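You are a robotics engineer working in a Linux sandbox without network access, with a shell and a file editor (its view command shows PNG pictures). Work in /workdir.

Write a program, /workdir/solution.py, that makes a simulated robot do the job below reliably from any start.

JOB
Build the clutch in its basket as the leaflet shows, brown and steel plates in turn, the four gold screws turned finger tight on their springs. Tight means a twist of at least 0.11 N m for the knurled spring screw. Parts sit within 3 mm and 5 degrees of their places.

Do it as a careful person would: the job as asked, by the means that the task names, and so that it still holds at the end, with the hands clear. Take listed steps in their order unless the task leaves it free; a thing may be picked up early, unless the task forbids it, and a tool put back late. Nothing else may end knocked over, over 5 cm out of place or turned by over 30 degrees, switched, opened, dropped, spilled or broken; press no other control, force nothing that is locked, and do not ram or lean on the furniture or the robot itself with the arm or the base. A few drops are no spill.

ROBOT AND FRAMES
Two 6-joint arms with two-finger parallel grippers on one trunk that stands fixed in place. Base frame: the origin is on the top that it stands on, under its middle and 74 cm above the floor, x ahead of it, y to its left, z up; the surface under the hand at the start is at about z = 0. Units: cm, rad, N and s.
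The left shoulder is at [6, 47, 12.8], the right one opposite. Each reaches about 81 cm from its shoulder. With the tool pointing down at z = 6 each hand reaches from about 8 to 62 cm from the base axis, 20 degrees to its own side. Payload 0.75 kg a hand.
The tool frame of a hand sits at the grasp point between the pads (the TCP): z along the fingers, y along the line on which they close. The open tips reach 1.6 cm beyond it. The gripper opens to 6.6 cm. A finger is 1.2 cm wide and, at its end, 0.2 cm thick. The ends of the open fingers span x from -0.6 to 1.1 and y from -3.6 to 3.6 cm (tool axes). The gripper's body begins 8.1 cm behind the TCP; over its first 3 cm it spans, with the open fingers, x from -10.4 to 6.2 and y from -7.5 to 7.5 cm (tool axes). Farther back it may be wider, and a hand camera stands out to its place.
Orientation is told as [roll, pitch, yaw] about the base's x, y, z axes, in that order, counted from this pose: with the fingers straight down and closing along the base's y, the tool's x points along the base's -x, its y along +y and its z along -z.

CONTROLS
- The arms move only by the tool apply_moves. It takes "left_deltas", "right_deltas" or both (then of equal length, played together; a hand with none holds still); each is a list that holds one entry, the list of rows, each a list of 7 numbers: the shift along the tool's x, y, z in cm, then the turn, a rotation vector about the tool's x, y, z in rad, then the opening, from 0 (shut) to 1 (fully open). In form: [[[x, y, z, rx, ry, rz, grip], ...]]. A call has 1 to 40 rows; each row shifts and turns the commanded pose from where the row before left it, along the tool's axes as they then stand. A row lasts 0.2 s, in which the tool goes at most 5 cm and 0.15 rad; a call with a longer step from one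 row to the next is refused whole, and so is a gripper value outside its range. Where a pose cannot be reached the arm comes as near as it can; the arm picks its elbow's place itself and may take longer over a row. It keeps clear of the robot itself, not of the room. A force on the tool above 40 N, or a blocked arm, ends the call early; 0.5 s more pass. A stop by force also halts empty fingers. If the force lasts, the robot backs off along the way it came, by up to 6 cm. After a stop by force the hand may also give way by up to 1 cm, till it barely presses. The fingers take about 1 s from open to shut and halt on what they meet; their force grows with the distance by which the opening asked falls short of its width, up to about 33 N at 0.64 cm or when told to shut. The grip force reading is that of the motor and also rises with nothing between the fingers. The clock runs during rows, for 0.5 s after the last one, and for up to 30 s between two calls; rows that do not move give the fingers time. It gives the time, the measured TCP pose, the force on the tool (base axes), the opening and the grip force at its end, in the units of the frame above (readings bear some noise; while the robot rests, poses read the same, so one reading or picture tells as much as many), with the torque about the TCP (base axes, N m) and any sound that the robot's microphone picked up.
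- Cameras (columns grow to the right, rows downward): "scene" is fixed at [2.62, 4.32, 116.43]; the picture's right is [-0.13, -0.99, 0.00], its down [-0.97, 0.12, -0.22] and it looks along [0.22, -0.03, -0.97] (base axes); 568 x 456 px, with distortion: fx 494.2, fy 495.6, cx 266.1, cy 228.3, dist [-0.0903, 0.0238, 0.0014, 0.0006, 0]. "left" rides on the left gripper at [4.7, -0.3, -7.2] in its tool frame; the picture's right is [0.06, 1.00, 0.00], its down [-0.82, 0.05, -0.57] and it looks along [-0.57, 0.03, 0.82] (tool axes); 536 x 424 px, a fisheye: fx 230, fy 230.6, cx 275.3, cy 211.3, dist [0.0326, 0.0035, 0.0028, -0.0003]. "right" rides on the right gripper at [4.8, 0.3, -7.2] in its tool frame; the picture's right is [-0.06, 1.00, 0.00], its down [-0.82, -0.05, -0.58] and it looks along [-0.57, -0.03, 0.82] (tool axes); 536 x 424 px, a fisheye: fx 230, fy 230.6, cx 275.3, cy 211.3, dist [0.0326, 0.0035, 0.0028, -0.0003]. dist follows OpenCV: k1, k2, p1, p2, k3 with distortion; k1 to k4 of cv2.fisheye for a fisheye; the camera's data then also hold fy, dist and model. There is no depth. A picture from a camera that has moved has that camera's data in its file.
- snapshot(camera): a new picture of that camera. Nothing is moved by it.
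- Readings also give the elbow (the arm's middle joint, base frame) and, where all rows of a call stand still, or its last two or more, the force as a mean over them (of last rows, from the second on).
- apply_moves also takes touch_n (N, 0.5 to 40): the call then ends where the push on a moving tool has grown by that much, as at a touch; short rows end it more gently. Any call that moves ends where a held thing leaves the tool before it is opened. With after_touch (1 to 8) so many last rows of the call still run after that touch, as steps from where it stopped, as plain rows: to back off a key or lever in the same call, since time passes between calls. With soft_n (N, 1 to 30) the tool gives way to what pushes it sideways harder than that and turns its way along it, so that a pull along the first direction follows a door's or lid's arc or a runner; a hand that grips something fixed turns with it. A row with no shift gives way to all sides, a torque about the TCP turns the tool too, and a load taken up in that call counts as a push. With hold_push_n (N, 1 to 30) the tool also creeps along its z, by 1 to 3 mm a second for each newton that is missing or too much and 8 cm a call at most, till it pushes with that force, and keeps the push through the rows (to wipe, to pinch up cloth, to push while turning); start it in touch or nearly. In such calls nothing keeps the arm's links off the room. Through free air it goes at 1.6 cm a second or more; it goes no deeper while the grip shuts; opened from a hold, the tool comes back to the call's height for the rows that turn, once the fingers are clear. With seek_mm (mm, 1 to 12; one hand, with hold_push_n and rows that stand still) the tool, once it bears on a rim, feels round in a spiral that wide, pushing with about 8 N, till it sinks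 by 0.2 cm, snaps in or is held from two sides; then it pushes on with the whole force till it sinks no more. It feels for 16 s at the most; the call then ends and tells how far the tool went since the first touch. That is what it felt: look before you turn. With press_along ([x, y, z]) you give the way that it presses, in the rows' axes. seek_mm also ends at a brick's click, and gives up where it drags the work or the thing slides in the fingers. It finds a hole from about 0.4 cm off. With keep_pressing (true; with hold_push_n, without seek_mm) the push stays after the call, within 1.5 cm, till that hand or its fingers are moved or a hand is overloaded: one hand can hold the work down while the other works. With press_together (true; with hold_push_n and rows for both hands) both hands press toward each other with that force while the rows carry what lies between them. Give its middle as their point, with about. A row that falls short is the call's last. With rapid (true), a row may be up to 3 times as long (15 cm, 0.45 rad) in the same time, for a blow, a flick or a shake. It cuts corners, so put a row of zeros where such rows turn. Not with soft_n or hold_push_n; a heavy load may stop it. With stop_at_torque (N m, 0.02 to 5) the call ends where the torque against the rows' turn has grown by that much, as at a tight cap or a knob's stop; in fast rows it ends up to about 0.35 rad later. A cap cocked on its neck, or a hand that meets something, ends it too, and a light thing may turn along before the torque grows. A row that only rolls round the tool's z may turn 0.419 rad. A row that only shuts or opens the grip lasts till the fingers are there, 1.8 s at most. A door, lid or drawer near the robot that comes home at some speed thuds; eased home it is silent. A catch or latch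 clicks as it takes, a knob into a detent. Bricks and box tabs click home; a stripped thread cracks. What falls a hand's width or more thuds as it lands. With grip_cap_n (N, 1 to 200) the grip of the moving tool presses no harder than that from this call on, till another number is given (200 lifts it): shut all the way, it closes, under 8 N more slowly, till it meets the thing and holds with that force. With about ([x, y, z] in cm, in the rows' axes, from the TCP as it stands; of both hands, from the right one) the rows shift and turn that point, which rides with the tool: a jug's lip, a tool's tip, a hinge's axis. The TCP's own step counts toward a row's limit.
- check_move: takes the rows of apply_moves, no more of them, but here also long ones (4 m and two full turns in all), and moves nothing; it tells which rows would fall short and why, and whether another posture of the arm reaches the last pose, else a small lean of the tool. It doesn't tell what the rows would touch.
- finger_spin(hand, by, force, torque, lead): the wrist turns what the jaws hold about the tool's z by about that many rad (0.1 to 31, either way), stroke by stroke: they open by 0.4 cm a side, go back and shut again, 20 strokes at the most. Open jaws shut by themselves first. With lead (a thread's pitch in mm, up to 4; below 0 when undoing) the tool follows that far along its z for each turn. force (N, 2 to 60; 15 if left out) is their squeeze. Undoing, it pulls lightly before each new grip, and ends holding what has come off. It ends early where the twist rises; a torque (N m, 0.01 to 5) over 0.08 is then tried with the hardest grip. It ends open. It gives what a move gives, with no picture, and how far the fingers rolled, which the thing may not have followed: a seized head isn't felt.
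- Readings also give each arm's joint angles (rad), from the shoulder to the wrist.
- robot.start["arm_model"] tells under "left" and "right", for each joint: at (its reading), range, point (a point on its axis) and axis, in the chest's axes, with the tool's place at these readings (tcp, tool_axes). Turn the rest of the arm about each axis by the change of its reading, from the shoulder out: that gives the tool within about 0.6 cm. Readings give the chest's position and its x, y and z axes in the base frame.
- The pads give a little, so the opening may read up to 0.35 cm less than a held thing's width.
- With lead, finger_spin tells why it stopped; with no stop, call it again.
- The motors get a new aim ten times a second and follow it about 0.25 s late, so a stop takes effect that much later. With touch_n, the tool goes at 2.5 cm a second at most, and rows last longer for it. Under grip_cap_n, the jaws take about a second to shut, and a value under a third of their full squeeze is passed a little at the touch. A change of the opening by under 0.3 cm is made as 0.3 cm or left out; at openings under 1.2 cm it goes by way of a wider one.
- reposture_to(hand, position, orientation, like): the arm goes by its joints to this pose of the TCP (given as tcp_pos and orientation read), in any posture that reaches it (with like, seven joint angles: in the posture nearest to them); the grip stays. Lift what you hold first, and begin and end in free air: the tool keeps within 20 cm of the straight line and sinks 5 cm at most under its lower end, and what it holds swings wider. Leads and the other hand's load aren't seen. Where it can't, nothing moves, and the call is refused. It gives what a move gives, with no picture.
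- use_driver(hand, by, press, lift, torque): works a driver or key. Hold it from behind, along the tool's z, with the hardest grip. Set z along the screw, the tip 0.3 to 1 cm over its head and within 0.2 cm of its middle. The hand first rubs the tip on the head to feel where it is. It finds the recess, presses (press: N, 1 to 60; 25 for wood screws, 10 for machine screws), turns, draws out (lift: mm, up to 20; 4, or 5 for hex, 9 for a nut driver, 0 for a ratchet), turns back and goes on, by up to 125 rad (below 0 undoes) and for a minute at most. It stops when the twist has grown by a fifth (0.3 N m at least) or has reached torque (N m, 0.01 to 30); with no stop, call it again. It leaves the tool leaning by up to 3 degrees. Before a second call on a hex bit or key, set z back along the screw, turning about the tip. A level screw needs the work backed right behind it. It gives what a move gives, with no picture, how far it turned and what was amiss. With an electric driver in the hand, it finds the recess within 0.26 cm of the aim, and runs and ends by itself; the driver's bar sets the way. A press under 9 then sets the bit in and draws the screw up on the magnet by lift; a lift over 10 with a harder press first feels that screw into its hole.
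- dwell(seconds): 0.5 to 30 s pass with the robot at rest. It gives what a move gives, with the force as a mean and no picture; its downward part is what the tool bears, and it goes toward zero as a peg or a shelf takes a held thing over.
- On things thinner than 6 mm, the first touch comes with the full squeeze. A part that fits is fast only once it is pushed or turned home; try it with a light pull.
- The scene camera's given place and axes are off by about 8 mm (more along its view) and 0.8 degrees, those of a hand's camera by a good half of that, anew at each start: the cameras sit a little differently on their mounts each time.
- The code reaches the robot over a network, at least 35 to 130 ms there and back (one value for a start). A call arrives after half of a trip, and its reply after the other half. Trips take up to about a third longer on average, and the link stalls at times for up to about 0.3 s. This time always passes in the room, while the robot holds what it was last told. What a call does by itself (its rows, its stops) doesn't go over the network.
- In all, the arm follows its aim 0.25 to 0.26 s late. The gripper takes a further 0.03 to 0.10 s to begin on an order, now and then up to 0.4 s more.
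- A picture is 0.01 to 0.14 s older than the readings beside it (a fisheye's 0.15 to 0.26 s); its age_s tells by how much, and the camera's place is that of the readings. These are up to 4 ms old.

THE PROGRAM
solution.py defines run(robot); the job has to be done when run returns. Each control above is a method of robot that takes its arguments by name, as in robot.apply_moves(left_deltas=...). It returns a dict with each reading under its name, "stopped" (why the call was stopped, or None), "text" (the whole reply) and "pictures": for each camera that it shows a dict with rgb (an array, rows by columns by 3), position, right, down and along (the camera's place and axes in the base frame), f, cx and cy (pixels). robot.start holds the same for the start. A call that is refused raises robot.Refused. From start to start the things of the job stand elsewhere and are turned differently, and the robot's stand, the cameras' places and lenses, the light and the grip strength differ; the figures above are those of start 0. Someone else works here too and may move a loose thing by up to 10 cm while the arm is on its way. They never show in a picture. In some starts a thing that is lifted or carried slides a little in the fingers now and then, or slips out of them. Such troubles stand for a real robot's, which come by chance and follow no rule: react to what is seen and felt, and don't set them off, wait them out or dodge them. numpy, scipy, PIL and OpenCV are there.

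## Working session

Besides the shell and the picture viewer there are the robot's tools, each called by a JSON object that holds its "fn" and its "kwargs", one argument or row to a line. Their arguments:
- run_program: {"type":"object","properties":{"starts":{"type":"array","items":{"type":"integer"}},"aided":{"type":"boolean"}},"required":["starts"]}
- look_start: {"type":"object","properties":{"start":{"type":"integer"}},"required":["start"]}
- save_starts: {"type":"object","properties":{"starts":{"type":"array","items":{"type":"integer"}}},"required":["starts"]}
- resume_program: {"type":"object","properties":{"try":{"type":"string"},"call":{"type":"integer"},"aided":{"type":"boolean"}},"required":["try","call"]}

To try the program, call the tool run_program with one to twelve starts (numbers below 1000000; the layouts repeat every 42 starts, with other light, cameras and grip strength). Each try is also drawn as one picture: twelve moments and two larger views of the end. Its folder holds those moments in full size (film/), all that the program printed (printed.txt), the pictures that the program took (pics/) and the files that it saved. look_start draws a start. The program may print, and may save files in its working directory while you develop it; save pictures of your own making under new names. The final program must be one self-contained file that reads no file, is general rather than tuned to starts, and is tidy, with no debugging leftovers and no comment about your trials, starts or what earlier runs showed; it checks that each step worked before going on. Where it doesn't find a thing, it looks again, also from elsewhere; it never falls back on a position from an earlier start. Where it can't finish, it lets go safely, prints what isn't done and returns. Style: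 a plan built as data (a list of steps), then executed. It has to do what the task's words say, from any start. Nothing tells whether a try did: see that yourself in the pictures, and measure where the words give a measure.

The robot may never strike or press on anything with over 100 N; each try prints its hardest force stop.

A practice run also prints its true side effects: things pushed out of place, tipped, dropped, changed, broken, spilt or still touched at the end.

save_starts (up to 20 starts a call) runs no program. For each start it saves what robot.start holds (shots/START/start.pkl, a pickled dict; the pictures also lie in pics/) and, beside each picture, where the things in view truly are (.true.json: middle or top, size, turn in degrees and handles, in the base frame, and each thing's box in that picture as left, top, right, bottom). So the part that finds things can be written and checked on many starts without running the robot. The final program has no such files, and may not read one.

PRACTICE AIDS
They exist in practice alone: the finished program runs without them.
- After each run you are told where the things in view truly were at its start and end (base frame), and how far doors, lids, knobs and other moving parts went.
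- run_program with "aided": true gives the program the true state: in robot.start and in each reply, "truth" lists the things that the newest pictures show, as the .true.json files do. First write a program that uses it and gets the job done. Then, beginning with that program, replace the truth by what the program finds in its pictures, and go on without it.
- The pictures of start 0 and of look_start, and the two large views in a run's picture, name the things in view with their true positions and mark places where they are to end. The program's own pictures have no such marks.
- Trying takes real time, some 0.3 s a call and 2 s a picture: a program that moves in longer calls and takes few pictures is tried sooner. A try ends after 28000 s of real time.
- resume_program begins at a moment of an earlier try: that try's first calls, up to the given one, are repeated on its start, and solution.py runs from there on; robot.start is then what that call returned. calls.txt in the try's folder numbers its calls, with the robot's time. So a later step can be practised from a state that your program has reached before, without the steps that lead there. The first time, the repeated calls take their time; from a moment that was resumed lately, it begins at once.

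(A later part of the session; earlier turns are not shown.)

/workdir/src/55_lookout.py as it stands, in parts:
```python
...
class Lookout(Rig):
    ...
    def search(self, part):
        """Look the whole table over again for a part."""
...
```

```bash
cd /workdir; cat src/30_arm.py; cat dev/lib.py dev/xl.py dev/xdrop.py dev/t18.py
```

```text
# ---------------------------------------------------------------- the arms

JOINTS = [0, 1, 3, 4, 5, 6]
LEVERS = np.array([50, 50, 45, 20, 22, 11])
SMOOTH_JOINTS, WRIST_JOINTS = [1, 3, 4, 5], [3, 4]
SAG = np.array([0, 0.0115, 0.0135, 0.031, 0.007, 0])
FRICTION, LOADED_FRICTION = np.array([0.0046, 0.001, 0.001, 0.0023, 0.0027, 0.0043]), np.array([0, 0.0074, 0.0068, 0, 0, 0])
MOST_TRIM = 0.009


def angle_about(axis, a, b):
    return np.arctan2(axis @ cross(a, b), a @ b - (a @ axis) * (b @ axis))


class Linkage:
    """An arm's ideal geometry: waist, shoulder, elbow and a ball wrist."""

    def __init__(self, model, chest):
        self.rest = np.array(model["at"])[JOINTS]
        self.limits = np.array(model["range"])[JOINTS]
        self.points = carry(chest, np.array(model["point"])[JOINTS])
        self.axes = unit(np.array(model["axis"])[JOINTS]) @ chest[:3, :3].T
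        self.rest_tool = chest @ frame(squared_up(np.array(model["tool_axes"], float).T), model["tcp"])
        self.roll_sense = np.sign(self.axes[5] @ self.rest_tool[:3, 2])

    def links(self, angles):
        moved = [np.eye(4)]
        for point, axis, angle in zip(self.points, self.axes, angles - self.rest):
            turn = rot(axis * angle)
            moved.append(moved[-1] @ frame(turn, point - turn @ point))
        return moved[1:]

    def tool(self, angles):
        return self.links(angles)[-1] @ self.rest_tool

    def forearm(self, angles):
        return carry(self.links(angles)[2], np.linspace(self.points[2], self.points[4], 6))

    def lags(self, angles):
        """By how much each joint trails its aim: from the weight beyond it, and from its friction."""
        links = self.links(angles)
        places = np.array([carry(link, point) for link, point in zip(links, self.points)])
        axes = np.array([link[:3, :3] @ axis for link, axis in zip(links, self.axes)])
        masses = (places[2], 0.3 * (np.arange(6) < 2)), (places[4], 0.5 * (np.arange(6) < 3)), ((links[-1] @ self.rest_tool)[:3, 3], 0.4)
        moments = sum(mass * np.cross(axes, place - places)[:, 2] for place, mass in masses) / 30
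        return SAG * moments, FRICTION + LOADED_FRICTION * np.abs(moments)

    def solve(self, pose):
        """Joint angles for a tool pose, elbow up and wrist bent down; None beyond the reach."""
        waist, lift, bend, twist, pitch, roll = self.axes
        shoulder, elbow, wrist = self.points[[1, 2, 4]]
        motion = pose @ inverse(self.rest_tool)
        goal, upper, fore = carry(motion, wrist) - shoulder, elbow - shoulder, wrist - elbow
        cosine = (goal @ goal - upper @ upper - fore @ fore) / (2 * np.sqrt((upper @ upper) * (fore @ fore)))
        if abs(cosine) > 1:
            return None
        first = angle_about(waist, wrist - shoulder, goal)
        third = np.arccos(cosine) - angle_about(bend, upper, fore)
        second = angle_about(lift, upper + rot(bend * third) @ fore, rot(-waist * first) @ goal)
        left = (rot(waist * first) @ rot(lift * second) @ rot(bend * third)).T @ motion[:3, :3]
        fifth = np.arccos(np.clip(-twist @ left @ roll, -1, 1)) - np.arccos(-twist @ roll)
        fifth *= np.sign(angle_about(pitch, -twist, roll))
        fourth = angle_about(twist, rot(pitch * fifth) @ roll, left @ roll)
        sixth = angle_about(roll, pitch, (rot(twist * fourth) @ rot(pitch * fifth)).T @ left @ pitch)
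        return wrapped(self.rest + np.array([first, second, third, fourth, fifth, sixth]))


class Arm:
    """One arm: where its hand truly is, and how to bring it somewhere in spite of the joints' friction."""
    ERROR_SIZES = np.r_[0.03, 0.012, 0.012, 0.06, 0.05, 0.06, 2.0, 2.0, 0.3, 0.008, 0.008, 0.008, 0.06, 0.06, 0.08, 0.004, 0.004, 0.004]

    def __init__(self, robot, side):
        self.robot, self.side = robot, side
        start = robot.start
        chest = frame(squared_up(np.array(start["chest axes"], float).T), start["chest position"])
        self.linkage = Linkage(start["arm_model"][side], chest)
        self.set_errors(np.zeros(18))
        self.note(start)
        self.aim, self.trim, self.anchored = self.angles, np.zeros(6), False
        self.grip = 1.0
        self.white = np.ones(3)
        self.load = self.held = self.grasped = None
        self.attempts = 0
        self.mount = camera_mount(start["pictures"][side], self.linkage.tool(self.angles), self.opening)

    def set_errors(self, errors):
        """Offsets of the joints' readings, of the arm's foot and of the fingers."""
        self.errors = errors
        foot = frame(at=self.linkage.points[0])
        self.foot = foot @ nudge(errors[6:12]) @ inverse(foot)
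        self.hand = nudge(errors[12:])

    def reading(self, name):
        return np.array(self.reply[f"{self.side}_{name}"], float)

    def note(self, reply):
        """Take in a reply; the tool's pose tells the joint angles more finely than their own readings."""
        self.reply = reply
        coarse = self.reading("joint angles")[JOINTS]
        fine = self.linkage.solve(frame(Rotation.from_euler("xyz", self.reading("orientation")).as_matrix() @ DOWN, self.reading("tcp_pos")))
        self.angles = fine if fine is not None and np.abs(fine - coarse).max() < 0.03 else coarse
        self.opening = float(self.reading("grip_width"))

    def tool_at(self, angles):
        return self.foot @ self.linkage.tool(angles + self.errors[:6]) @ self.hand

    @property
    def tool(self):
        return self.tool_at(self.angles)

    @property
    def shoulder(self):
        return carry(self.foot, self.linkage.points[1])

    def bearing(self, point):
        return np.arctan2(*(point[:2] - self.shoulder[:2])[::-1])

    def range_to(self, point):
        return np.hypot(*(point[:2] - self.shoulder[:2]))

    def hull(self, angles):
        """Forearm, hand and load as balls."""
        hand = fingers(max(self.opening, self.grip * FULL_OPENING), ROUGH_FINGER) + HAND_BODY
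        if self.load:
            hand += self.load.shape.hull.moved(self.held)
        return hand.moved(self.tool_at(angles)) + Balls.at(self.linkage.forearm(angles), 4.5).moved(self.foot)

    def solve(self, pose):
        """The joints' readings at a true tool pose, or None where the arm cannot work well."""
        angles = self.linkage.solve(inverse(self.foot) @ pose @ inverse(self.hand))
        if angles is None:
            return None
        angles = wrapped(angles - self.errors[:6])
        low, high = self.linkage.limits.T
        fits = np.all((angles > low + 0.06) & (angles < high - 0.06)) and angles[2] > 0.4 and angles[4] > 0.25
        return angles if fits else None

    def strain(self, pose):
        """How awkward a tool pose is for the arm; infinite where it is out of reach."""
        angles = self.solve(pose)
        if angles is None:
            return np.inf
        _, lift, bend, twist, pitch, roll = angles
        near_ends = [0.9 - bend, bend - 2.4, 0.7 - pitch, pitch - 1.95, abs(roll) - 2.6, abs(twist) - 2.5, -1.4 - lift]
        return 12 * np.sum(np.maximum(near_ends, 0) ** 2) + 0.25 * twist ** 2 + 0.04 * roll ** 2

    def view_from(self, picture):
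        view = View(picture, self.tool @ self.mount, self.white)
        view.angles = self.angles
        mask_hand(view, self.tool, self.opening)
        return view

    def look(self):
        return self.view_from(self.robot.snapshot(camera=self.side)["pictures"][self.side])

    def look_pose(self, target, azimuth, slant, distance, aside=0.0):
        """The tool pose that has a point in the free part of the picture."""
        axes = hand_axes(azimuth, slant)
        return frame(axes, target - axes @ (self.mount[:3, 3] + distance * unit(np.array([-0.12, aside, 1]))))

    def send(self, rows, **options):
        self.note(self.robot.apply_moves(**{self.side + "_deltas": [[[*map(float, row), self.grip] for row in rows]]}, **options))
        self.anchored &= not self.reply["stopped"]
        return self.reply["stopped"]

    def anchor(self):
        """Name the commanded pose outright after a stop or a long way; rows only add to it, and their errors add up."""
        if self.anchored:
            return
        self.aim, self.trim = self.angles + self.linkage.lags(self.angles)[0], np.zeros(6)
        pose = self.linkage.tool(self.aim)
        orientation = Rotation.from_matrix(pose[:3, :3] @ DOWN).as_euler("xyz")
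        try:
            self.note(self.robot.reposture_to(hand=self.side, position=pose[:3, 3].tolist(), orientation=orientation.tolist(),
                                              like=np.insert(self.aim, 2, 0).tolist()))
            self.anchored = not self.reply["stopped"]
        except self.robot.Refused:
            pass

    def play(self, aims, pause=2, **options):
        """Command a series of joint angles, one row each."""
        poses = [self.linkage.tool(angles) for angles in (self.aim, *aims)]
        rows = [difference(a, b) for a, b in zip(poses, poses[1:])] + [np.zeros(6)] * pause
        for first in range(0, len(rows), 40):
            stopped = self.send(rows[first:first + 40], **options)
            if stopped:
                raise Stopped(f"the {self.side} arm was stopped: {stopped}")
        self.aim = aims[-1]

    def follow(self, path, pace=4.0):
        """Go through joint postures, leading each joint by its sag and its friction; pace is in cm a row."""
        self.anchor()
        aims, last = [self.aim], self.angles
        for angles in path:
            sag, friction = self.linkage.lags(angles)
            lead = friction * np.sign(angles - last) * (np.abs(angles - last) > 0.0006)
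            taken_up = last + self.linkage.lags(last)[0] + self.trim + lead
            if np.abs(taken_up - aims[-1]).max() > 0.004 and np.abs(angles - last).max() > 0.02:
                aims += self.spaced(aims[-1], taken_up, 4.0)
            aims += self.spaced(aims[-1], angles + sag + self.trim + lead, pace)
            began, last = last, angles
        self.anchored &= np.abs(last - self.angles).max() < 0.3
        self.play(aims[1:])
        lag = self.aim - self.angles - sag
        if np.abs(lag).max() > 0.08:
            self.anchored = False
            raise Stopped(f"the {self.side} arm fell short of its aim")
        moved = (self.angles - began) * np.sign(lead) > 0.002
        trim = np.where(moved, 0.6 * self.trim + 0.4 * (lag - lead), np.clip(self.trim, lag - friction, lag + friction))
        self.trim = np.clip(trim, -MOST_TRIM, MOST_TRIM)

    def relax(self):
        """Aim at where the arm is, so that it pushes on nothing."""
        self.trim = np.zeros(6)
        self.follow([self.angles])

    def spaced(self, a, b, pace):
        rough = [self.linkage.tool(a + (b - a) * share) for share in np.linspace(0, 1, 7)]
        steps = np.array([difference(p, q) for p, q in zip(rough, rough[1:])])
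        longest = max(np.linalg.norm(steps[:, :3], axis=1).max() / pace, np.linalg.norm(steps[:, 3:], axis=1).max() / min(0.13, 0.06 * pace))
        count = max(1, int(np.ceil(6 * longest)))
        return [a + (b - a) * (k + 1) / count for k in range(count)]

    def line_to(self, pose):
        """Postures along the straight way to a pose, or None where a part of it is out of reach."""
        start = self.tool
        step = difference(start, pose)
        count = int(np.ceil(max(np.linalg.norm(step[:3]) / 1.5, np.linalg.norm(step[3:]) / 0.12, 1e-3)))
        path = [self.solve(blend(start, pose, (k + 1) / count)) for k in range(count)]
        if any(angles is None for angles in path) or np.abs(np.diff([self.angles, *path], axis=0)).max() > 0.8:
            return None
        return path

    @staticmethod
    def adjusted(angles, joints, misses):
        """A posture in which some joints are turned so that misses(angles) become least."""
        angles = angles.copy()
        for _ in range(3):
            miss = misses(angles)
            slopes = np.stack([(misses(angles + step) - miss) / 1e-5 for step in 1e-5 * np.eye(6)[joints]], 1)
            angles[joints] -= np.linalg.solve(slopes.T @ slopes + np.eye(len(joints)), slopes.T @ miss)
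        return angles

    def creep_to(self, pose, point):
        """A short way by shoulder and wrist alone, which is truer; None where it would tilt the tool too much."""
        axis = self.held[:3, 2] if self.load and self.load.shape.folds else Z

        def misses(angles):
            tool = self.tool_at(angles)
            return np.r_[carry(tool, point) - carry(pose, point), 5 * difference(pose, tool)[3:] @ axis]

        angles = self.adjusted(self.angles, SMOOTH_JOINTS, misses)
        tilt = np.linalg.norm(difference(pose, self.tool_at(angles))[3:])
        return [angles] if tilt < 0.028 and np.linalg.norm(misses(angles)) < 0.02 else None

    def miss(self, pose, points=TIP, height=0.5):
        """How far points of the tool are from their places in a pose; height is what their height counts."""
        off = np.atleast_2d(carry(self.tool, points) - carry(pose, points))
        tilt = np.linalg.norm(difference(pose, self.tool)[3:])
        return np.hypot(np.hypot(off[:, 0], off[:, 1]).max(), height * off[:, 2].mean()) + 5 * max(0.0, tilt - 0.032)

    def move(self, pose, within=0.3, tries=3, pace=2.0, points=TIP, height=0.5):
        """Go straight to a pose and correct until the readings show it; tells whether they do."""
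        for attempt in range(tries):
            if self.miss(pose, points, height) <= within:
                return True
            path = (self.miss(pose, points, 1) < 1.2 and self.creep_to(pose, np.atleast_2d(points).mean(0))) or self.line_to(pose)
            if path is None:
                raise Trouble(f"the {self.side} arm cannot reach a pose")
            self.follow(path, pace if attempt == 0 else 0.5)
        return self.miss(pose, points, height) <= within

    def press(self, force, **options):
        """Feel downward until the hand pushes with a force, then ease off."""
        self.send([np.zeros(6)] * 4, hold_push_n=force, press_along=(-self.tool[2, :3]).tolist(), **options)
        self.anchored = False
        self.anchor()

    def wind(self, by, place, **options):
        """Roll the hand by its wrist alone, the finger tips about a place; gives the torque that remains against it."""
        self.anchor()
        axis = self.linkage.tool(self.angles)[:3, 2]
        rolled = self.angles + np.outer(np.linspace(0, by, 2 + int(abs(by) / 0.41))[1:], self.linkage.roll_sense * np.eye(6)[5])
        postures = [self.adjusted(start, WRIST_JOINTS, lambda angles: (carry(self.tool_at(angles), TIP) - place)[:2]) for start in rolled]
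        try:
            self.play([angles + self.linkage.lags(angles)[0] + self.trim for angles in postures], pause=0, rapid=True, **options)
        except Stopped:
            if not self.resisted:
                raise
        return -np.sign(by) * self.reading("torque") @ axis

    @property
    def resisted(self):
        return "torque grew" in (self.reply["stopped"] or "")

    def set_opening(self, width, **options):
        self.grip = float(np.clip(width / FULL_OPENING, 0, 1))
        self.send([np.zeros(6)], **options)

    def shut(self, squeeze):
        self.set_opening(0, grip_cap_n=squeeze)
        self.send([np.zeros(6)] * 2)

    def let_go(self, by):
        self.relax()
        self.set_opening(self.opening + by)
        self.load = self.held = self.grasped = None
        self.send([np.zeros(6)] * 2)
import glob,pickle,sys,json,time
sys.path.insert(0,'/workdir/dev')
from view import mont,ld
for _f in sorted(glob.glob('/workdir/src/*.py')): exec(compile(open(_f).read(),_f,'exec'),globals())
np.set_printoptions(precision=3,suppress=True,linewidth=160)
def read_tool(r,h): return frame(Rotation.from_euler('xyz',r[h+'_orientation']).as_matrix()@np.diag([-1.,1,-1]),r[h+'_tcp_pos'])
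def read_cam(p): return frame(squared_up(np.array([p['right'],p['down'],p['along']]).T),p['position'])
def overlay(v,pts,sc=3,pad=12,gam=.8,cols=((0,255,0),(255,0,255),(0,255,255),(255,255,0))):
    im=cv2.resize((255*np.clip(v.rgb[:,:,::-1]/255.,0,1)**gam).astype(np.uint8),None,fx=sc,fy=sc,interpolation=cv2.INTER_CUBIC)
    if not isinstance(pts,list): pts=[pts]
    al=[]
    for k,P in enumerate(pts):
        if not len(P): continue
        uv=v.project(P);al.append(uv)
        for p in (uv+.5)*sc-.5: cv2.circle(im,tuple(np.round(p).astype(int)),1,cols[k%len(cols)],-1)
    if pad is None or not al: return im[::-1,::-1]
    uv=np.vstack(al);a=np.maximum((uv.min(0)-pad)*sc,0).astype(int);b=((uv.max(0)+pad)*sc).astype(int)
    return im[a[1]:b[1],a[0]:b[0]][::-1,::-1]
def unpack(r):
    if isinstance(r,str): return r
    r=dict(r)
    if r.get('pictures'): r['pictures']={k:{**p,'rgb':cv2.imdecode(p['rgb'],-1)} for k,p in r['pictures'].items()}
    return r
class EndOfReplay(BaseException): pass
class Replay:
    class Refused(Exception): pass
    def __init__(s,d,stop=None):
        d=sorted(glob.glob(f'/workdir/runs/{d}*'))[0] if '/' not in d else d
        st,s.log=ld(d+'/rec.pkl'); s.start=unpack(st); s.i=0; s.stop=stop; s.truth=s.start.get('truth'); s.t=0; s.dir=d
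    def __getattr__(s,name):
        def call(**kw):
            if s.i>=len(s.log) or s.i==s.stop: raise EndOfReplay()
            n,k,r=s.log[s.i]
            if n!=name or (k.keys()!=kw.keys()) or k.get('camera')!=kw.get('camera'): raise EndOfReplay(f'diverged at {s.i}: {n} vs {name}')
            s.i+=1
            if isinstance(r,str): raise s.Refused(r)
            s.t=r.get('t',s.t)
            if r.get('truth'): s.truth=r['truth']
            return unpack(r)
        return call
def bgr(v,gam=.8): return (255*np.clip(v.rgb[::-1,::-1,::-1]/255.,0,1)**gam).astype(np.uint8)
def load_views(d):
    out={}
    for k,x in ld(sorted(glob.glob(f'/workdir/runs/{d}*'))[0]+'/views.pkl').items():
        v=View.__new__(View);v.__dict__.update(x);v.layers={};v.rgb=v.rgb.astype(np.float32);v.clear=v.field=v.clear.astype(np.float32);v.opening=0;out[k]=v
    return out
def ortho(v,x0,x1,y0,y1,z,res=.05,gam=.8):
    g=np.stack(np.meshgrid(np.arange(x1,x0,-res),np.arange(y1,y0,-res),[z],indexing='ij'),-1)[:,:,0]
    im=v.sample(v.rgb,v.project(g),cv2.INTER_CUBIC);return (255*np.clip(im[:,:,::-1]/255.,0,1)**gam).astype(np.uint8)
exec(open('/workdir/dev/xbase.py').read());exec(open('/workdir/dev/xexp.py').read())
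NAMED={p.name:p for p in PARTS};NAMED.update(Clutch=CLUTCH,Rest=REST,Rack=RACK,Leaflet=LEAFLET)
class Run:
    def __init__(s,d):
        s.dir=sorted(glob.glob(f'/workdir/runs/{d}*'))[0];s.meta=ld(s.dir+'/meta.pkl');s.start,s.log=ld(s.dir+'/rec.pkl')
        from truth import things
        s.s=int(s.dir.split('start')[1].split('_')[0])%42;br=[t['centre'] for t in things(s.s) if 'brown' in t['name']]
        c=[p for n,p,_ in s.meta[-1]['things'] if n=='Clutch'][0];s.clutch=c;c=c@yawed(wrapped(heading(c),np.pi/2)-heading(c));s.W=c@shift(-min(t[0] for t in br)-4.5,19-min(t[1] for t in br),0)
    def view(s,i):
        m=s.meta[i];r=s.log[m['call']][2] if m['call']>=0 and s.log[m['call']][0]=='snapshot' else s.start
        v=View(unpack(r)['pictures'][m['side']],m['pose'],m['white']);v.tool,v.angles=m['tool'],m['angles'];mask_hand(v,v.tool,m['opening']);v.m=m;v.index=i;return v
    def things(s,i,built=None): return [Thing(NAMED[n],p) for n,p,b in s.meta[i]['things'] if n in NAMED and built in(None,b)]
    def truth(s,i,part,near):
        T=truths(part,s.meta[i]['truth']);t=min(T,key=lambda t:np.linalg.norm(carry(s.W,t['centre'])-near));return carry(s.W,t['centre']),t
def pts(v,part,pose,others=()): return np.vstack([carry(pose,e.points) for e,_ in outline_of(part,others)(v,pose)])
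def crop(v,centre,P,half=45,sc=4,gam=.7,mask=False):
    im=overlay(v,P,sc,None,gam)[::-1,::-1]
    if mask: im=im.copy();im[...,2][cv2.resize(v.clear,None,fx=sc,fy=sc)<.5]+=40
    c=(v.project(centre)*sc).astype(int);h=half*sc
    im=cv2.copyMakeBorder(np.ascontiguousarray(im),h,h,h,h,0);return im[c[1]:c[1]+2*h,c[0]:c[0]+2*h][::-1,::-1]
# ---- dev logging hooks
import os,traceback,copy
LOG=open('log.txt','w',buffering=1);META=[];CUR={}
def log(*a): print(f'[{len(REC.log)+CUR.get("off",0)} v{len(META)-1}]',*a,file=LOG)
def hook(cls,name,after=None,before=None):
    f=getattr(cls,name)
    def g(s,*a,**k):
        pre=before(s,*a,**k) if before else None
        r=f(s,*a,**k)
        if after: after(s,r,pre,*a,**k)
        return r
    setattr(cls,name,g)
def s6(d): return '('+' '.join(f'{x:.1f}' for x in d[:3]*10)+' mm|'+' '.join(f'{x:.1f}' for x in np.degrees(d[3:]))+')'
def TW():
    B=CUR['B'];c=B.world.clutch.pose;c=c@yawed(wrapped(heading(c),np.pi/2)-heading(c))
    if 'O' not in CUR:
        import json;s=int(os.getcwd().split('start')[-1].split('/')[0].split('_')[0])%42;T={}
        for cam in['scene','left','right']:
            for t in json.load(open(f'/workdir/shots/{s}/pics/000_{cam}.true.json'))['things']: T[t['name'],tuple(t['centre'])]=t
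        br=[t['centre'] for t in T.values() if 'brown' in t['name']];CUR['O']=shift(-min(t[0] for t in br)-4.5,19-min(t[1] for t in br),0)
    return c@CUR['O']
def vs_truth(part,pose):
    T=truths(part) if REC.truth else []
    if not T: return ''
    m=HEIGHT[part]/2*Z;W=TW();t=min(T,key=lambda t:np.linalg.norm(carry(W,t['centre'])-carry(pose,m)))
    return f"truth err {np.round((carry(pose,m)-carry(W,t['centre']))*10,1)} tilt {t['tilt']}/{np.degrees(lean(pose)):.0f} yaw {t['yaw']:.0f}"
def _view(s,v,pre,pic):
    B=CUR.get('B')
    META.append(dict(call=len(REC.log)-1,side=s.side,pose=v.pose,tool=v.tool,angles=v.angles,white=s.white,opening=s.opening,held=s.held,load=s.load and s.load.shape.name,truth=REC.truth,
        things=B and [(getattr(t.shape,'name',type(t.shape).__name__),t.pose.copy(),t in B.world.built) for t in B.world.things]));v.index=len(META)-1
hook(Arm,'view_from',_view)
FITS=[]
_fe=fit_edges
def fit_edges(*a,**k):
    f=_fe(*a,**k);FITS.append(f);del FITS[:-40];return f
_rf=refit
RF=[]
def refit(view,thing,*a):
    f=_rf(view,thing,*a);RF.append(f);META[view.index].setdefault('fits',[]).append((thing.shape.name,thing.pose,f.pose,f.support));return f
_lo=locate
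def locate(views,part,guess,others,finely=True):
    r=_lo(views,part,guess,others,finely)
    if finely: log('locate',part.name,np.round(carry(r[0],part.core),1),'score %.2f'%r[1],vs_truth(part,r[0]));META[-1]['located']=(part.name,r[0])
    return r
_ff=find_fallen
def find_fallen(views,part,low,high,others):
    r=_ff(views,part,low,high,others);META[-1]['fallen']=(part.name,[v.index for v in views],low,high,r)
    log('fallen',part.name,len(views),'views','score %.2f'%r[1],*([] if r[0] is None else [np.round(carry(inverse(CUR['B'].world.clutch.pose)@r[0],part.core),1),vs_truth(part,r[0])]))
    return r
def clr(*a,**k): RF.clear()
def sups(): return (' '.join(f'{f.support:.2f}' for f in RF) if len(RF)<9 else f'[{len(RF)}] max {max(f.support for f in RF):.2f}')+f' n{RF[0].count}'
hook(Lookout,'note_parts',lambda s,r,p,*a:log('loose',[(t.shape.name[:6],*np.round(t.core,1).tolist()) for t in s.world.loose if t.shape in a[3]],'fixtures',[type(t.shape).__name__ for t in s.world.fixtures[3:]]))
hook(Handler,'spot',lambda s,r,p,arm,t,d:log('spot',s6(difference(p,t.pose)),sups(),vs_truth(t.shape,t.pose)),lambda s,arm,t,d:(clr(),t.pose)[1])
hook(Handler,'grasp',lambda s,r,p,t,k:log('grasp',k.arm.side,'w',k.arm.opening,'of',round(k.grip.width,2),'miss',s6(difference(t.pose@k.pose,k.arm.tool))))
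hook(Handler,'check_hold',lambda s,r,p,arm,v:log('hold',s6(difference(inverse(p)@frame(at=PAD),inverse(arm.held)@frame(at=PAD))),'w',arm.opening,sups(),vs_truth(arm.load.shape,arm.tool@arm.held)),lambda s,arm,v:(clr(),arm.held)[1])
hook(Handler,'pick',None,lambda s,t,k:log('PICK',t.shape.name,k.arm.side,np.round(t.core,1),'slope %.2f'%slope(t.pose@k.pose),'upper',k.grip.upper,'table',k.grip.on_table,'open',round(k.opening,1)))
hook(Handler,'hand_over',None,lambda s,g,p,k:log('HAND OVER at',np.round(p[:3,3]),'axis',np.round(p[:3,2],1)))
hook(Handler,'put_down',None,lambda s,a,p:log('PUT DOWN at',np.round(p[:3,3],1),'lean %.2f'%lean(p)))
def _sc(s,r,p,v,*m):
    META[v.index]['clutch']=r;CUR['c']=r;a=[a for a in s.arms if a.load]
    log(' clutch',s6(difference(s.world.clutch.pose,r)),'%.2f n%d'%(FITS[-1].support,FITS[-1].count),*(['part at',s6(difference(r@CUR['step'].at(0),a[0].tool@a[0].held))] if a else []))
hook(Fitter,'sight_clutch',lambda s,r,p,v,*m,**k:_sc(s,r,p,v))
hook(Fitter,'insert',None,lambda s,a,st,turn:(CUR.update(turn=turn),log('INSERT',a.side,'slope %.2f'%slope(st.at(0)@turn@inverse(a.held)))))
hook(Fitter,'lower',lambda s,r,*a:log('lowered',r))
hook(Fitter,'settled',lambda s,r,p,v,st:log('settled',r is not None and s6(difference(st.at(st.seat[2]),r)),sups(),r is not None and vs_truth(st.part,s.world.clutch.pose@r)),clr)
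hook(Arm,'press',lambda s,r,p,*a,**k:log('press',s6(difference(p,s.tool)),REC.log[-2][2]['stopped'] and REC.log[-2][2]['stopped'][28:70]),lambda s,*a,**k:s.tool)
def _yaw(arm):
    S=[t for t in truths(SCREW) if t['centre'][2]>8] if REC.truth else []
    return min(S,key=lambda t:np.linalg.norm(carry(TW(),t['centre'])-carry(arm.tool,TIP)))['yaw'] if S else 0
hook(Tightener,'stroke',lambda s,r,p,arm,pose,*a,**k:log('stroke made %d res %d tw %.2f'%(np.degrees(r[0]),r[1],r[2]),'turned',int((p-_yaw(arm)+40)%360-40),'gf',max(l[2][arm.side+'_gripper_force'] for l in REC.log[-4:]),'off',np.round((carry(arm.tool,TIP)-carry(pose,TIP))*10,1),arm.reply.get('sound') or ''),lambda s,arm,*a,**k:_yaw(arm))
hook(Arm,'anchor',lambda s,r,p:p[0] or (s.anchored and np.abs(carry(s.tool,TIP)-p[1]).max()<.15) or log('anchor',s.side,s.anchored,'moved',np.round((carry(s.tool,TIP)-p[1])*10,1)),lambda s:(s.anchored,carry(s.tool,TIP)))
def _mv(s,r,p,pose,within=.3,tries=3,*a,**k):
    if tries>1: MOVES.append((within,tries,len(REC.log)-p,r))
MOVES=[]
hook(Arm,'move',_mv,lambda *a,**k:len(REC.log))
hook(Planner,'route',lambda s,r,p,*a:log('route',round(r[0],1),r[1] and r[1].__name__))
def _co(s,step):
    CUR['step']=step;n=len(REC.log)+CUR.get('off',0);log('=====',step.name,'t',REC.t,'cpu',round(_time.process_time()))
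    save_state(f'state{PLAN.index(step):02d}_{n}.pkl',s)
hook(Builder,'carry_out',None,_co)
_T=Trouble.__init__
def _ti(s,m): _T(s,m);log('TROUBLE',m,'in',[f.name for f in traceback.extract_stack()[-6:-1]],sups() if RF else '')
Trouble.__init__=_ti
_bi=Builder.__init__
def _b(s,*a): _bi(s,*a);CUR['B']=s
Builder.__init__=_b
_run0=run
def run(robot):
    try:
        if RESUME:
            f,last=RESUME;f=__import__('glob').glob(f'/workdir/runs/{f}*')[0];B=CUR['B']=load_state(f,robot);k=int(f.split('state')[1][:2]);CUR['off']=int(f.split('_')[-1][:-4])
            for a in B.arms: a.note(robot.start)
            try:
                for step in PLAN[k:last]: B.carry_out(step)
            except Trouble as t: print('STOP',t)
            B.clear_hands()
        else: _run0(robot)
    finally:
        pickle.dump(META,open('meta.pkl','wb'));log('END t',REC.t,'moves',len(MOVES),'calls/move %.2f'%np.mean([m[2] for m in MOVES]),'missed',sum(not m[3] for m in MOVES));print('t',REC.t,'MB',__import__('resource').getrusage(0).ru_maxrss//1024)
RESUME=None
# ---- dev: forced drops on the way to the clutch
DROPS={0:3,1:4,6:3};ONLY=[0,1,6];FAR=11
_ins=Fitter.insert
_dice=np.random.default_rng(int(os.getcwd().split('start')[-1].split('/')[0].split('_')[0])+int(os.getcwd().split('/')[-1][:3] if os.getcwd().split('/')[-1][:3].isdigit() else 0))
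def _drop(s,arm,step,turn):
    k=ALL.index(step)
    if DROPS.get(k,0)<=0:
        if k==6 and ONLY: s.put_aside(arm);raise SystemError
        return _ins(s,arm,step,turn)
    DROPS[k]-=1;s.use(arm);s.setbacks=0
    goal=s.world.clutch.pose@step.at(step.over)@turn
    for _ in range(50):
        d=FAR*_dice.random()**1.3;a=arm.bearing(goal[:3,3])+np.pi+_dice.normal()*1.0
        pose=shift(d*np.cos(a),d*np.sin(a),0)@goal@yawed(_dice.normal()*.06*d)
        if arm.strain(pose@inverse(arm.held))<6: break
    s.travel(arm,pose@inverse(arm.held));log('DROP',step.part.name,'off %.1f'%d)
    arm.set_opening(arm.opening+1.2);arm.send([np.zeros(6)]*3);arm.move(shift(0,0,1)@arm.tool,1e-3,1) if arm.solve(shift(0,0,1)@arm.tool) is not None else 0;arm.set_opening(0)
    raise Stopped('forced drop')
Fitter.insert=_drop
ALL=list(PLAN)
def run(robot):
    B=Builder(robot,[s.part for s in PLAN if isinstance(s,Insert)])
    try:
        B.look_over()
        for k in ONLY or range(len(PLAN)): B.carry_out(PLAN[k])
    except Trouble as t: print('STOP',t)
    except SystemError: pass
    finally:
        pickle.dump(META,open('meta.pkl','wb'));B.clear_hands()
from lib import *
# planning smoke test on recorded states
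for f in sorted(glob.glob('/workdir/runs/027_start%s/state*'%sys.argv[1])):
    k=int(f.split('state')[1][:2]);st=PLAN[k]
    if not isinstance(st,Insert) or k not in(0,1,5,6,7,11): continue
    B=load_state(f,None);B.setbacks=0
    th=[t for t in B.world.loose if t.shape is st.part][0];t0=time.time();c,kind,take=B.route(st,th)
    lay=take and next(B.layings(take.arm,st.part,take.grip.pose,take.grip.width,th),None)
    print(st.name,round(c,1),kind and kind.__name__,take and take.arm.side,'lay',None if lay is None else lay[:3,3].round(1),'%.1fs'%(time.time()-t0))
```

```bash
cd /workdir/runs; for r in 027 030; do for d in ${r}_start*; do grep -h -E "=====|settled" $d/log.txt | awk '/=====/{n=$4" "$5} /settled/{print n, $0}' | sed -E 's/\[[0-9]+ v[0-9]+\]//' ; done; done | sed -E 's/truth.*//' | awk '{k=($1=="first"||$1=="second"||$1=="third")?$2:$1; $1="";$2=""; print k, $0}' | sed -E 's/settled//' | python3 -c "
import sys,re,collections
D=collections.defaultdict(list)
for l in sys.stdin:
    k=l.split()[0];m=re.search(r'\) (.*) n\d+',l)
    if not m: D[k].append(-1);continue
    t=m.group(1);D[k].append(max(float(x) for x in re.findall(r'\d\.\d\d',t)))
for k,v in D.items(): print(k,len(v),sorted(v)[:14],'med',sorted(v)[len(v)//2])
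"
```

```text
brown 37 [0.56, 0.58, 0.71, 0.72, 0.76, 0.76, 0.77, 0.77, 0.78, 0.79, 0.8, 0.8, 0.81, 0.81] med 0.83
steel 23 [0.77, 0.78, 0.78, 0.79, 0.8, 0.8, 0.8, 0.81, 0.82, 0.82, 0.82, 0.82, 0.82, 0.83] med 0.82
lifter 11 [0.72, 0.75, 0.77, 0.78, 0.78, 0.84, 0.84, 0.85, 0.85, 0.91, 0.92] med 0.84
pressure 11 [0.8, 0.82, 0.84, 0.84, 0.87, 0.87, 0.87, 0.88, 0.88, 0.89, 0.9] med 0.87
spring 44 [0.82, 0.84, 0.85, 0.85, 0.88, 0.89, 0.9, 0.91, 0.91, 0.92, 0.94, 0.94, 0.94, 0.94] med 0.98
screw 47 [0.51, 0.68, 0.75, 0.76, 0.76, 0.76, 0.77, 0.79, 0.79, 0.79, 0.8, 0.81, 0.81, 0.81] med 0.84
```

```bash
cd /workdir/runs; grep -v -E "anchor| clutch " 031_start20/log.txt | cut -c1-190 | sed -n 1,140p
```

```text
[120 v41] loose [('pressu', 41.2, 37.7, 0.7), ('brown ', 34.4, 19.2, 1.5), ('brown ', 18.4, 19.1, 1.4), ('brown ', 18.4, 35.1, 1.4), ('steel ', 18.6, -19.8, 1.3), ('steel ', 25.9, -39.9, 0.7
[120 v41] ===== first brown plate t 193.7 cpu 18
[128 v43] locate brown plate [18.5 19.   1.5] score 0.87 truth err [ 0.1 -0.6 -0.3] tilt 0/0 yaw -90
[128 v43] route 0.9 direct
[128 v43] PICK brown plate left [18.5 19.   1.5] slope 0.00 upper True table False open 3.6
[132 v44] spot (0.5 0.1 0.1 mm|-0.2 -0.2 0.1) 0.89 0.89 n132 truth err [ 0.5 -0.5 -0.2] tilt 0/0 yaw -90
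[141 v44] grasp left w 1.87 of 1.97 miss (-0.0 0.6 -0.2 mm|-0.3 0.3 -0.3)
[143 v45] hold (-0.1 0.1 -0.0 mm|-0.1 0.1 0.7) w 1.87 [9] max 0.81 n96 truth err [ 0.9 -0.3 -0. ] tilt 0/0 yaw -89
[144 v45] DROP brown plate off 10.2
[149 v45] TROUBLE forced drop in ['g', 'carry_out', 'advance', 'pass_on', '_drop'] [9] max 0.81 n96
[176 v51] fallen brown plate 6 views score 0.82 [ 2.9 11.3  2.3] truth err [-0.5  0.2  0.7] tilt 20/20 yaw -174
[182 v53] locate brown plate [25.9 11.4  2.2] score 0.86 truth err [-0.4  0.1  0.4] tilt 20/20 yaw -174
[182 v53] route 1.8 direct
[182 v53] PICK brown plate left [25.9 11.4  2.2] slope 0.34 upper True table False open 3.6
[186 v54] spot (-0.1 -0.5 0.4 mm|0.3 0.0 0.0) 0.89 0.89 n130 truth err [-0.3 -0.4  0.9] tilt 20/19 yaw -174
[193 v54] grasp left w 1.87 of 1.97 miss (0.4 -0.5 -0.1 mm|0.3 0.3 -0.1)
[195 v55] hold (0.4 0.1 -0.0 mm|-0.1 0.3 0.5) w 1.87 [9] max 0.77 n98 truth err [ 0.2 -1.2  1.1] tilt 20/20 yaw -174
[196 v55] DROP brown plate off 1.6
[201 v55] TROUBLE forced drop in ['g', 'carry_out', 'advance', 'pass_on', '_drop'] [9] max 0.77 n98
[209 v56] settled False 0.52 0.50 0.44 0.45 0.39 0.41 0.40 n94 False
[214 v58] settled False 0.68 0.67 0.60 0.44 0.48 0.44 0.48 n109 False
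[214 v58] settled False 0.61 0.61 0.62 0.53 0.53 0.44 0.39 n108 False
[214 v58] TROUBLE the brown plate is not in its place in ['run', 'g', 'carry_out', 'advance', 'confirm'] 0.61 0.61 0.62 0.53 0.53 0.44 0.39 n108
[235 v64] fallen brown plate 6 views score 0.81 [-0.   4.5  6.3] truth err [ 0.6 -0.2  1.4] tilt 33/33 yaw 165
[243 v66] locate brown plate [22.9  4.6  6.3] score 0.86 truth err [ 0.3 -0.5  0.6] tilt 33/32 yaw 165
[243 v66] route 2.8 direct
[243 v66] PICK brown plate left [22.9  4.6  6.3] slope 0.57 upper True table False open 3.6
[247 v67] spot (0.1 -0.4 0.4 mm|0.2 0.3 0.0) 0.93 0.93 n129 truth err [ 0.6 -0.5  1. ] tilt 33/32 yaw 165
[254 v67] grasp left w 1.87 of 1.97 miss (0.2 0.4 0.8 mm|0.2 -0.1 -0.0)
[256 v68] hold (-0.5 0.3 -0.9 mm|0.5 -0.2 -0.4) w 1.87 [9] max 0.80 n98 truth err [ 0.6 -0.8 -0.4] tilt 32/31 yaw 165
[257 v68] DROP brown plate off 8.3
[262 v68] TROUBLE forced drop in ['g', 'carry_out', 'advance', 'pass_on', '_drop'] [9] max 0.80 n98
[288 v74] fallen brown plate 6 views score 0.88 [-12.3  -7.3   1.1] truth err [0.8 0.2 0.3] tilt 9/9 yaw 108
[294 v76] locate brown plate [10.7 -7.2  1.1] score 0.87 truth err [0.4 0.3 0.1] tilt 9/9 yaw 108
[294 v76] route 1.4 direct
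[294 v76] PICK brown plate right [10.7 -7.2  1.1] slope 0.16 upper True table False open 3.6
[299 v77] spot (0.4 -0.1 -0.2 mm|0.0 0.2 -0.1) 0.86 0.85 n130 truth err [ 0.8  0.4 -0. ] tilt 9/9 yaw 108
[308 v77] grasp right w 1.87 of 1.97 miss (-0.1 1.0 -0.8 mm|0.8 0.0 -0.1)
[310 v78] hold (-0.1 -0.1 0.2 mm|0.4 0.6 -0.4) w 1.87 [9] max 0.81 n96 truth err [0.6 0.7 0.9] tilt 9/9 yaw 107
[310 v78] INSERT right slope 0.02
[312 v79] hold (0.4 -0.1 -0.2 mm|-0.1 -0.6 0.2) w 1.87 [9] max 0.82 n95 truth err [-1.   0.9 -0.6] tilt 0/1 yaw -180
[316 v80] hold (-0.2 -0.0 0.1 mm|-0.1 0.2 -0.1) w 1.87 [9] max 0.80 n96 truth err [-0.8  0.5 -0.3] tilt 0/0 yaw -180
[319 v81] hold (-0.1 0.1 0.1 mm|-0.0 0.1 -0.1) w 1.87 [9] max 0.79 n96 truth err [-0.8  0.5  0. ] tilt 1/1 yaw 180
[319 v81] lowered True
[325 v82] settled (0.1 0.2 -1.0 mm|-0.2 0.1 -0.1) 0.85 0.86 0.57 0.44 0.49 0.42 0.44 n113 truth err [ 0.2  0.2 -0.5] tilt 0/0 yaw 180
[325 v82] ===== first steel plate t 582.6 cpu 55
[330 v84] locate steel plate [ 26.  -39.9   0.8] score 0.92 truth err [-0.2 -0.6 -0.2] tilt 8/8 yaw -78
[330 v84] route 2.0 direct
[330 v84] PICK steel plate right [ 26.  -39.9   0.8] slope 0.15 upper True table False open 2.8
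[334 v85] spot (-0.4 0.6 -0.1 mm|-0.2 -0.8 0.2) 0.85 0.85 n110 truth err [-0.7 -0.  -0.3] tilt 8/8 yaw -78
[341 v85] grasp right w 1.07 of 1.17 miss (-0.3 -1.0 0.3 mm|-0.1 0.3 0.3)
[343 v86] hold (0.4 0.0 1.0 mm|-0.1 0.4 0.0) w 1.07 [9] max 0.85 n73 truth err [-0.2  0.4  0.8] tilt 8/7 yaw -78
[344 v86] DROP steel plate off 4.4
[349 v86] TROUBLE forced drop in ['g', 'carry_out', 'advance', 'pass_on', '_drop'] [9] max 0.85 n73
[357 v87] settled False 0.71 0.64 0.56 0.47 0.52 0.47 n83 False
[362 v89] settled False 0.85 0.82 0.68 0.62 0.59 0.52 n110 False
[362 v89] settled False 0.66 0.49 0.50 0.52 0.47 0.47 n83 False
[362 v89] TROUBLE the steel plate is not in its place in ['run', 'g', 'carry_out', 'advance', 'confirm'] 0.66 0.49 0.50 0.52 0.47 0.47 n83
[385 v95] fallen steel plate 6 views score 0.39 [-3.7 -3.1  5.8] truth err [0.8 0.2 0.3] tilt 56/57 yaw 52
[385 v95] loose [('steel ', 18.6, -19.8, 1.3)] fixtures ['Leaflet', 'Rest', 'Rest', 'Rest', 'Rest', 'Rest', 'Rack']
[454 v119] loose [('steel ', 18.6, -19.8, 1.3)] fixtures ['Leaflet', 'Rest', 'Rest', 'Rest', 'Rest', 'Rest', 'Rack']
[474 v125] fallen steel plate 6 views score 0.39 [-3.7 -3.1  5.8] truth err [1.1 0.4 0.4] tilt 56/56 yaw 52
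[474 v125] loose [('steel ', 18.6, -19.8, 1.3)] fixtures ['Leaflet', 'Rest', 'Rest', 'Rest', 'Rest', 'Rest', 'Rack']
[480 v127] locate steel plate [ 18.7 -19.8   1.3] score 0.90 truth err [ 0.8  0.4 -1.1] tilt 0/0 yaw -88
[486 v129] locate screw [ 15.6 -17.9   2.1] score 0.75 truth err [-10.4  -2.5  -1.9] tilt 88/88 yaw 12
[486 v129] PICK screw right [ 15.6 -17.9   2.1] slope 0.20 upper True table False open 3.2
[490 v130] spot (0.7 1.5 -1.2 mm|-0.2 -1.8 0.0) 0.57 0.49 n115 truth err [-11.8  -1.5  -3.1] tilt 88/86 yaw 12
[497 v130] TROUBLE the fingers missed the screw in ['fetch', 'g', 'pick', 'g', 'grasp'] 0.57 0.49 n115
[507 v132] locate steel plate [ 18.5 -19.4   1.3] score 0.88 truth err [-1.1  0.6 -1.1] tilt 0/1 yaw -88
[513 v134] locate screw [ 15.5 -17.5   2.3] score 0.80 truth err [ 0.2  0.1 -0. ] tilt 88/88 yaw 98
[513 v134] route 4.3 direct
[513 v134] PICK steel plate right [ 18.5 -19.4   1.3] slope 0.17 upper True table False open 3.1
[517 v135] spot (0.8 -1.0 0.5 mm|1.0 -0.1 0.1) 0.76 0.77 n100 truth err [ 0.2  0.7 -0.6] tilt 0/0 yaw -88
[523 v135] grasp right w 1.43 of 1.55 miss (-0.3 0.4 -0.0 mm|0.8 0.0 0.1)
[525 v136] hold (-0.3 -0.0 -0.5 mm|1.0 0.8 -0.8) w 1.43 [9] max 0.79 n77 truth err [0.7 0.7 0.1] tilt 0/1 yaw -88
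[526 v136] DROP steel plate off 1.0
[531 v136] TROUBLE forced drop in ['g', 'carry_out', 'advance', 'pass_on', '_drop'] [9] max 0.79 n77
[538 v137] settled (0.9 -0.2 16.6 mm|1.7 7.3 5.7) 0.46 0.49 0.48 0.48 0.81 0.69 n97 truth err [ 0.   0.8 -1.4] tilt 9/8 yaw -82
[543 v139] settled (0.6 -0.1 14.5 mm|2.3 5.7 -2.9) 0.66 0.64 0.77 0.80 0.74 0.78 n116 truth err [-0.3  0.9 -3.5] tilt 9/6 yaw -82
[543 v139] settled (-0.2 -0.4 17.0 mm|1.3 7.5 -0.6) 0.52 0.61 0.59 0.67 0.75 0.80 n88 truth err [-1.1  0.6 -1. ] tilt 9/8 yaw -82
[543 v139] TROUBLE the steel plate is not in its place in ['run', 'g', 'carry_out', 'advance', 'confirm'] 0.52 0.61 0.59 0.67 0.75 0.80 n88
[566 v145] fallen steel plate 6 views score 0.79 [ 0.1 -0.1  6.9] truth err [ 0.   0.4 -0.2] tilt 9/9 yaw -82
[572 v147] locate steel plate [23.1  0.1  6.8] score 0.77 truth err [-0.3  0.9 -1. ] tilt 9/8 yaw -82
[572 v147] route 5.2 direct
[572 v147] PICK steel plate right [23.1  0.1  6.8] slope 0.29 upper True table False open 2.8
[576 v148] spot (0.1 -0.3 -0.3 mm|0.5 -1.3 0.0) 0.89 0.89 n106 truth err [-0.   0.9 -1.3] tilt 9/8 yaw -82
[582 v148] grasp right w 1.14 of 1.17 miss (-0.3 -5.2 0.7 mm|2.5 0.8 -0.6)
[584 v149] hold (0.2 0.1 1.1 mm|1.2 3.2 -0.7) w 1.07 [9] max 0.82 n72 truth err [ 0.2  0.4 -0.8] tilt 7/5 yaw -82
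[584 v149] PUT DOWN at [ 51. -30.   0.] lean 0.00
[586 v150] hold (0.3 -0.6 0.1 mm|-0.6 -0.7 -0.1) w 1.07 [9] max 0.79 n71 truth err [-0.1  0.2 -0.9] tilt 2/1 yaw -120
[603 v152] locate steel plate [ 51.2 -30.   -0. ] score 0.85 truth err [-0.6  0.  -1.5] tilt 0/1 yaw -121
[603 v152] route 6.8 direct
[603 v152] PICK steel plate right [ 51.2 -30.   -0. ] slope 0.02 upper True table True open 2.8
[607 v153] spot (0.1 0.5 0.7 mm|-0.0 -0.6 0.1) 0.87 0.88 n111 truth err [-0.7  0.5 -0.8] tilt 0/1 yaw -121
[614 v153] press (-0.8 -0.8 0.0 mm|0.1 -0.1 -0.1) None
[616 v153] grasp right w 1.04 of 1.17 miss (0.3 -0.9 -1.9 mm|0.0 0.9 -0.1)
[618 v154] hold (0.1 0.3 -0.2 mm|-0.1 -2.0 -0.3) w 1.04 [9] max 0.73 n74 truth err [ 0.3  1.1 -1.6] tilt 0/2 yaw -121
[619 v154] DROP steel plate off 10.9
[624 v154] TROUBLE forced drop in ['g', 'carry_out', 'advance', 'pass_on', '_drop'] [9] max 0.73 n74
[651 v160] fallen steel plate 6 views score 0.89 [13.7  1.   0.7] truth err [-0.2  0.1 -0.1] tilt 6/7 yaw -45
[659 v162] locate steel plate [36.7  1.1  0.6] score 0.91 truth err [ 0.2 -0.4 -1.4] tilt 6/7 yaw -45
[667 v164] locate screw [43.1 -0.2  0.8] score 0.94 truth err [ 0.6 -0.   0.8] tilt 180/180 yaw 99
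[667 v164] PICK screw right [43.1 -0.2  0.8] slope 0.12 upper False table False open 2.2
[671 v165] spot (-0.2 0.8 -0.1 mm|0.4 0.3 0.0) 0.81 0.83 n81 truth err [0.8 0.8 0.9] tilt 180/180 yaw 99
[680 v165] grasp right w 0.39 of 0.58 miss (-2.3 -1.0 -1.2 mm|0.1 -0.5 0.1)
[682 v166] hold (0.6 0.2 -0.6 mm|-0.2 -0.3 0.2) w 0.39 [9] max 0.71 n70 truth err [ 0.5  1.5 -0.1] tilt 179/179 yaw 99
[682 v166] PUT DOWN at [9.  9.  1.4] lean 3.14
[684 v167] hold (-0.6 -0.3 0.8 mm|-1.0 0.4 -0.2) w 0.39 [9] max 0.71 n69 truth err [-0.2  0.3  0. ] tilt 180/179 yaw -141
[700 v169] locate steel plate [36.7  1.1  0.6] score 0.90 truth err [ 0.2 -0.2 -1.2] tilt 6/7 yaw -45
[706 v171] locate lifter [37.7  6.1  1.8] score 0.40 truth err [-59.9 -40.9   8.3] tilt 108/106 yaw -53
[723 v175] locate lifter [37.8  5.7  0.9] score 0.39 truth err [-63.  -44.5  -0.8] tilt 108/102 yaw -53
[745 v181] loose [('lifter', 28.9, 22.1, 11.0)] fixtures ['Leaflet', 'Rest', 'Rest', 'Rest', 'Rest', 'Rest', 'Rack']
[751 v183] locate steel plate [36.7  1.1  0.6] score 0.90 truth err [-0.  -0.4 -1.3] tilt 6/7 yaw -45
[751 v183] route 2.3 direct
[751 v183] PICK steel plate left [36.7  1.1  0.6] slope 0.12 upper True table False open 2.8
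[755 v184] spot (0.5 -0.1 0.5 mm|0.9 0.7 -0.3) 0.91 0.91 n111 truth err [-0.5 -0.2 -0.7] tilt 6/6 yaw -45
[762 v184] grasp left w 1.07 of 1.17 miss (0.1 1.0 -0.6 mm|0.0 -0.6 -0.0)
[764 v185] hold (-0.3 -0.1 0.9 mm|0.1 0.1 -0.6) w 1.07 [9] max 0.89 n74 truth err [ 0.  -0.7  0.1] tilt 6/7 yaw -45
[765 v185] DROP steel plate off 10.2
[770 v185] TROUBLE forced drop in ['g', 'carry_out', 'advance', 'pass_on', '_drop'] [9] max 0.89 n74
[797 v191] fallen steel plate 6 views score 0.66 [2.  8.8 3.8] truth err [ 0.4 -0.3  0.4] tilt 44/45 yaw -2
[803 v193] locate steel plate [25.   8.8  3.8] score 0.89 truth err [ 0.4 -0.9 -0.2] tilt 44/44 yaw -2
[803 v193] route 4.2 direct
[803 v193] PICK steel plate left [25.   8.8  3.8] slope 0.66 upper True table False open 2.8
[807 v194] spot (-0.1 0.1 -0.0 mm|-0.5 -0.5 0.0) 0.95 0.96 n107 truth err [ 0.3 -1.  -0.1] tilt 44/44 yaw -2
[814 v194] grasp left w 1.07 of 1.17 miss (-0.0 0.0 -0.3 mm|-1.0 0.1 -0.0)
[816 v195] hold (-0.2 0.1 -0.0 mm|-0.1 0.5 -0.1) w 1.07 [9] max 0.88 n73 truth err [-0.5 -1.   0.2] tilt 43/43 yaw -3
[816 v195] INSERT left slope 0.14
[818 v196] hold (0.1 -0.1 0.3 mm|0.2 -0.2 -0.1) w 1.07 [9] max 0.86 n73 truth err [ 0.2 -0.3 -0.4] tilt 1/1 yaw 149
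[823 v197] hold (0.2 -0.2 -0.1 mm|-1.9 -1.4 -0.1) w 1.07 [9] max 0.77 n73 truth err [ 0.5 -0.5 -0.5] tilt 2/2 yaw 149
[826 v198] hold (-0.3 0.1 0.3 mm|-1.4 1.1 0.3) w 1.07 [9] max 0.81 n72 truth err [-0.1 -0.8  0. ] tilt 2/2 yaw 150
[831 v199] hold (0.4 -0.2 -0.3 mm|-1.1 -0.9 -0.3) w 1.04 [9] max 0.82 n71 truth err [ 0.9 -1.  -0.8] tilt 1/2 yaw 149
[832 v200] hold (0.0 -0.0 -0.0 mm|-0.0 0.0 -0.0) w 1.04 [9] max 0.83 n71 truth err [ 0.9 -1.  -0.8] tilt 1/2 yaw 149
[832 v200] lowered True
[838 v201] settled (-0.2 0.2 3.2 mm|1.9 -0.0 0.1) 0.68 0.65 0.64 0.51 0.55 0.59 n99 truth err [ -1.2  -0.8 -10.8] tilt 16/2 yaw 148
[842 v203] settled (-0.2 -0.2 12.5 mm|-3.8 6.4 0.3) 0.68 0.65 0.79 0.81 0.79 0.78 n101 truth err [-1.1 -1.1 -1.5] tilt 16/7 yaw 148
[842 v203] settled (1.1 1.7 14.5 mm|-3.5 3.0 -0.0) 0.56 0.65 0.64 0.65 0.66 0.58 n121 truth err [0.1 0.8 0.5] tilt 16/5 yaw 148
[842 v203] TROUBLE the steel plate is not in its place in ['run', 'g', 'carry_out', 'advance', 'confirm'] 0.56 0.65 0.64 0.65 0.66 0.58 n121
[864 v209] fallen steel plate 6 views score 0.77 [0.1 0.1 6.5] truth err [-0.2  0.1  0.4] tilt 16/16 yaw 148
[870 v211] locate steel plate [23.1  0.3  6.4] score 0.74 truth err [-0.1  0.8 -0.6] tilt 16/17 yaw 148
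```

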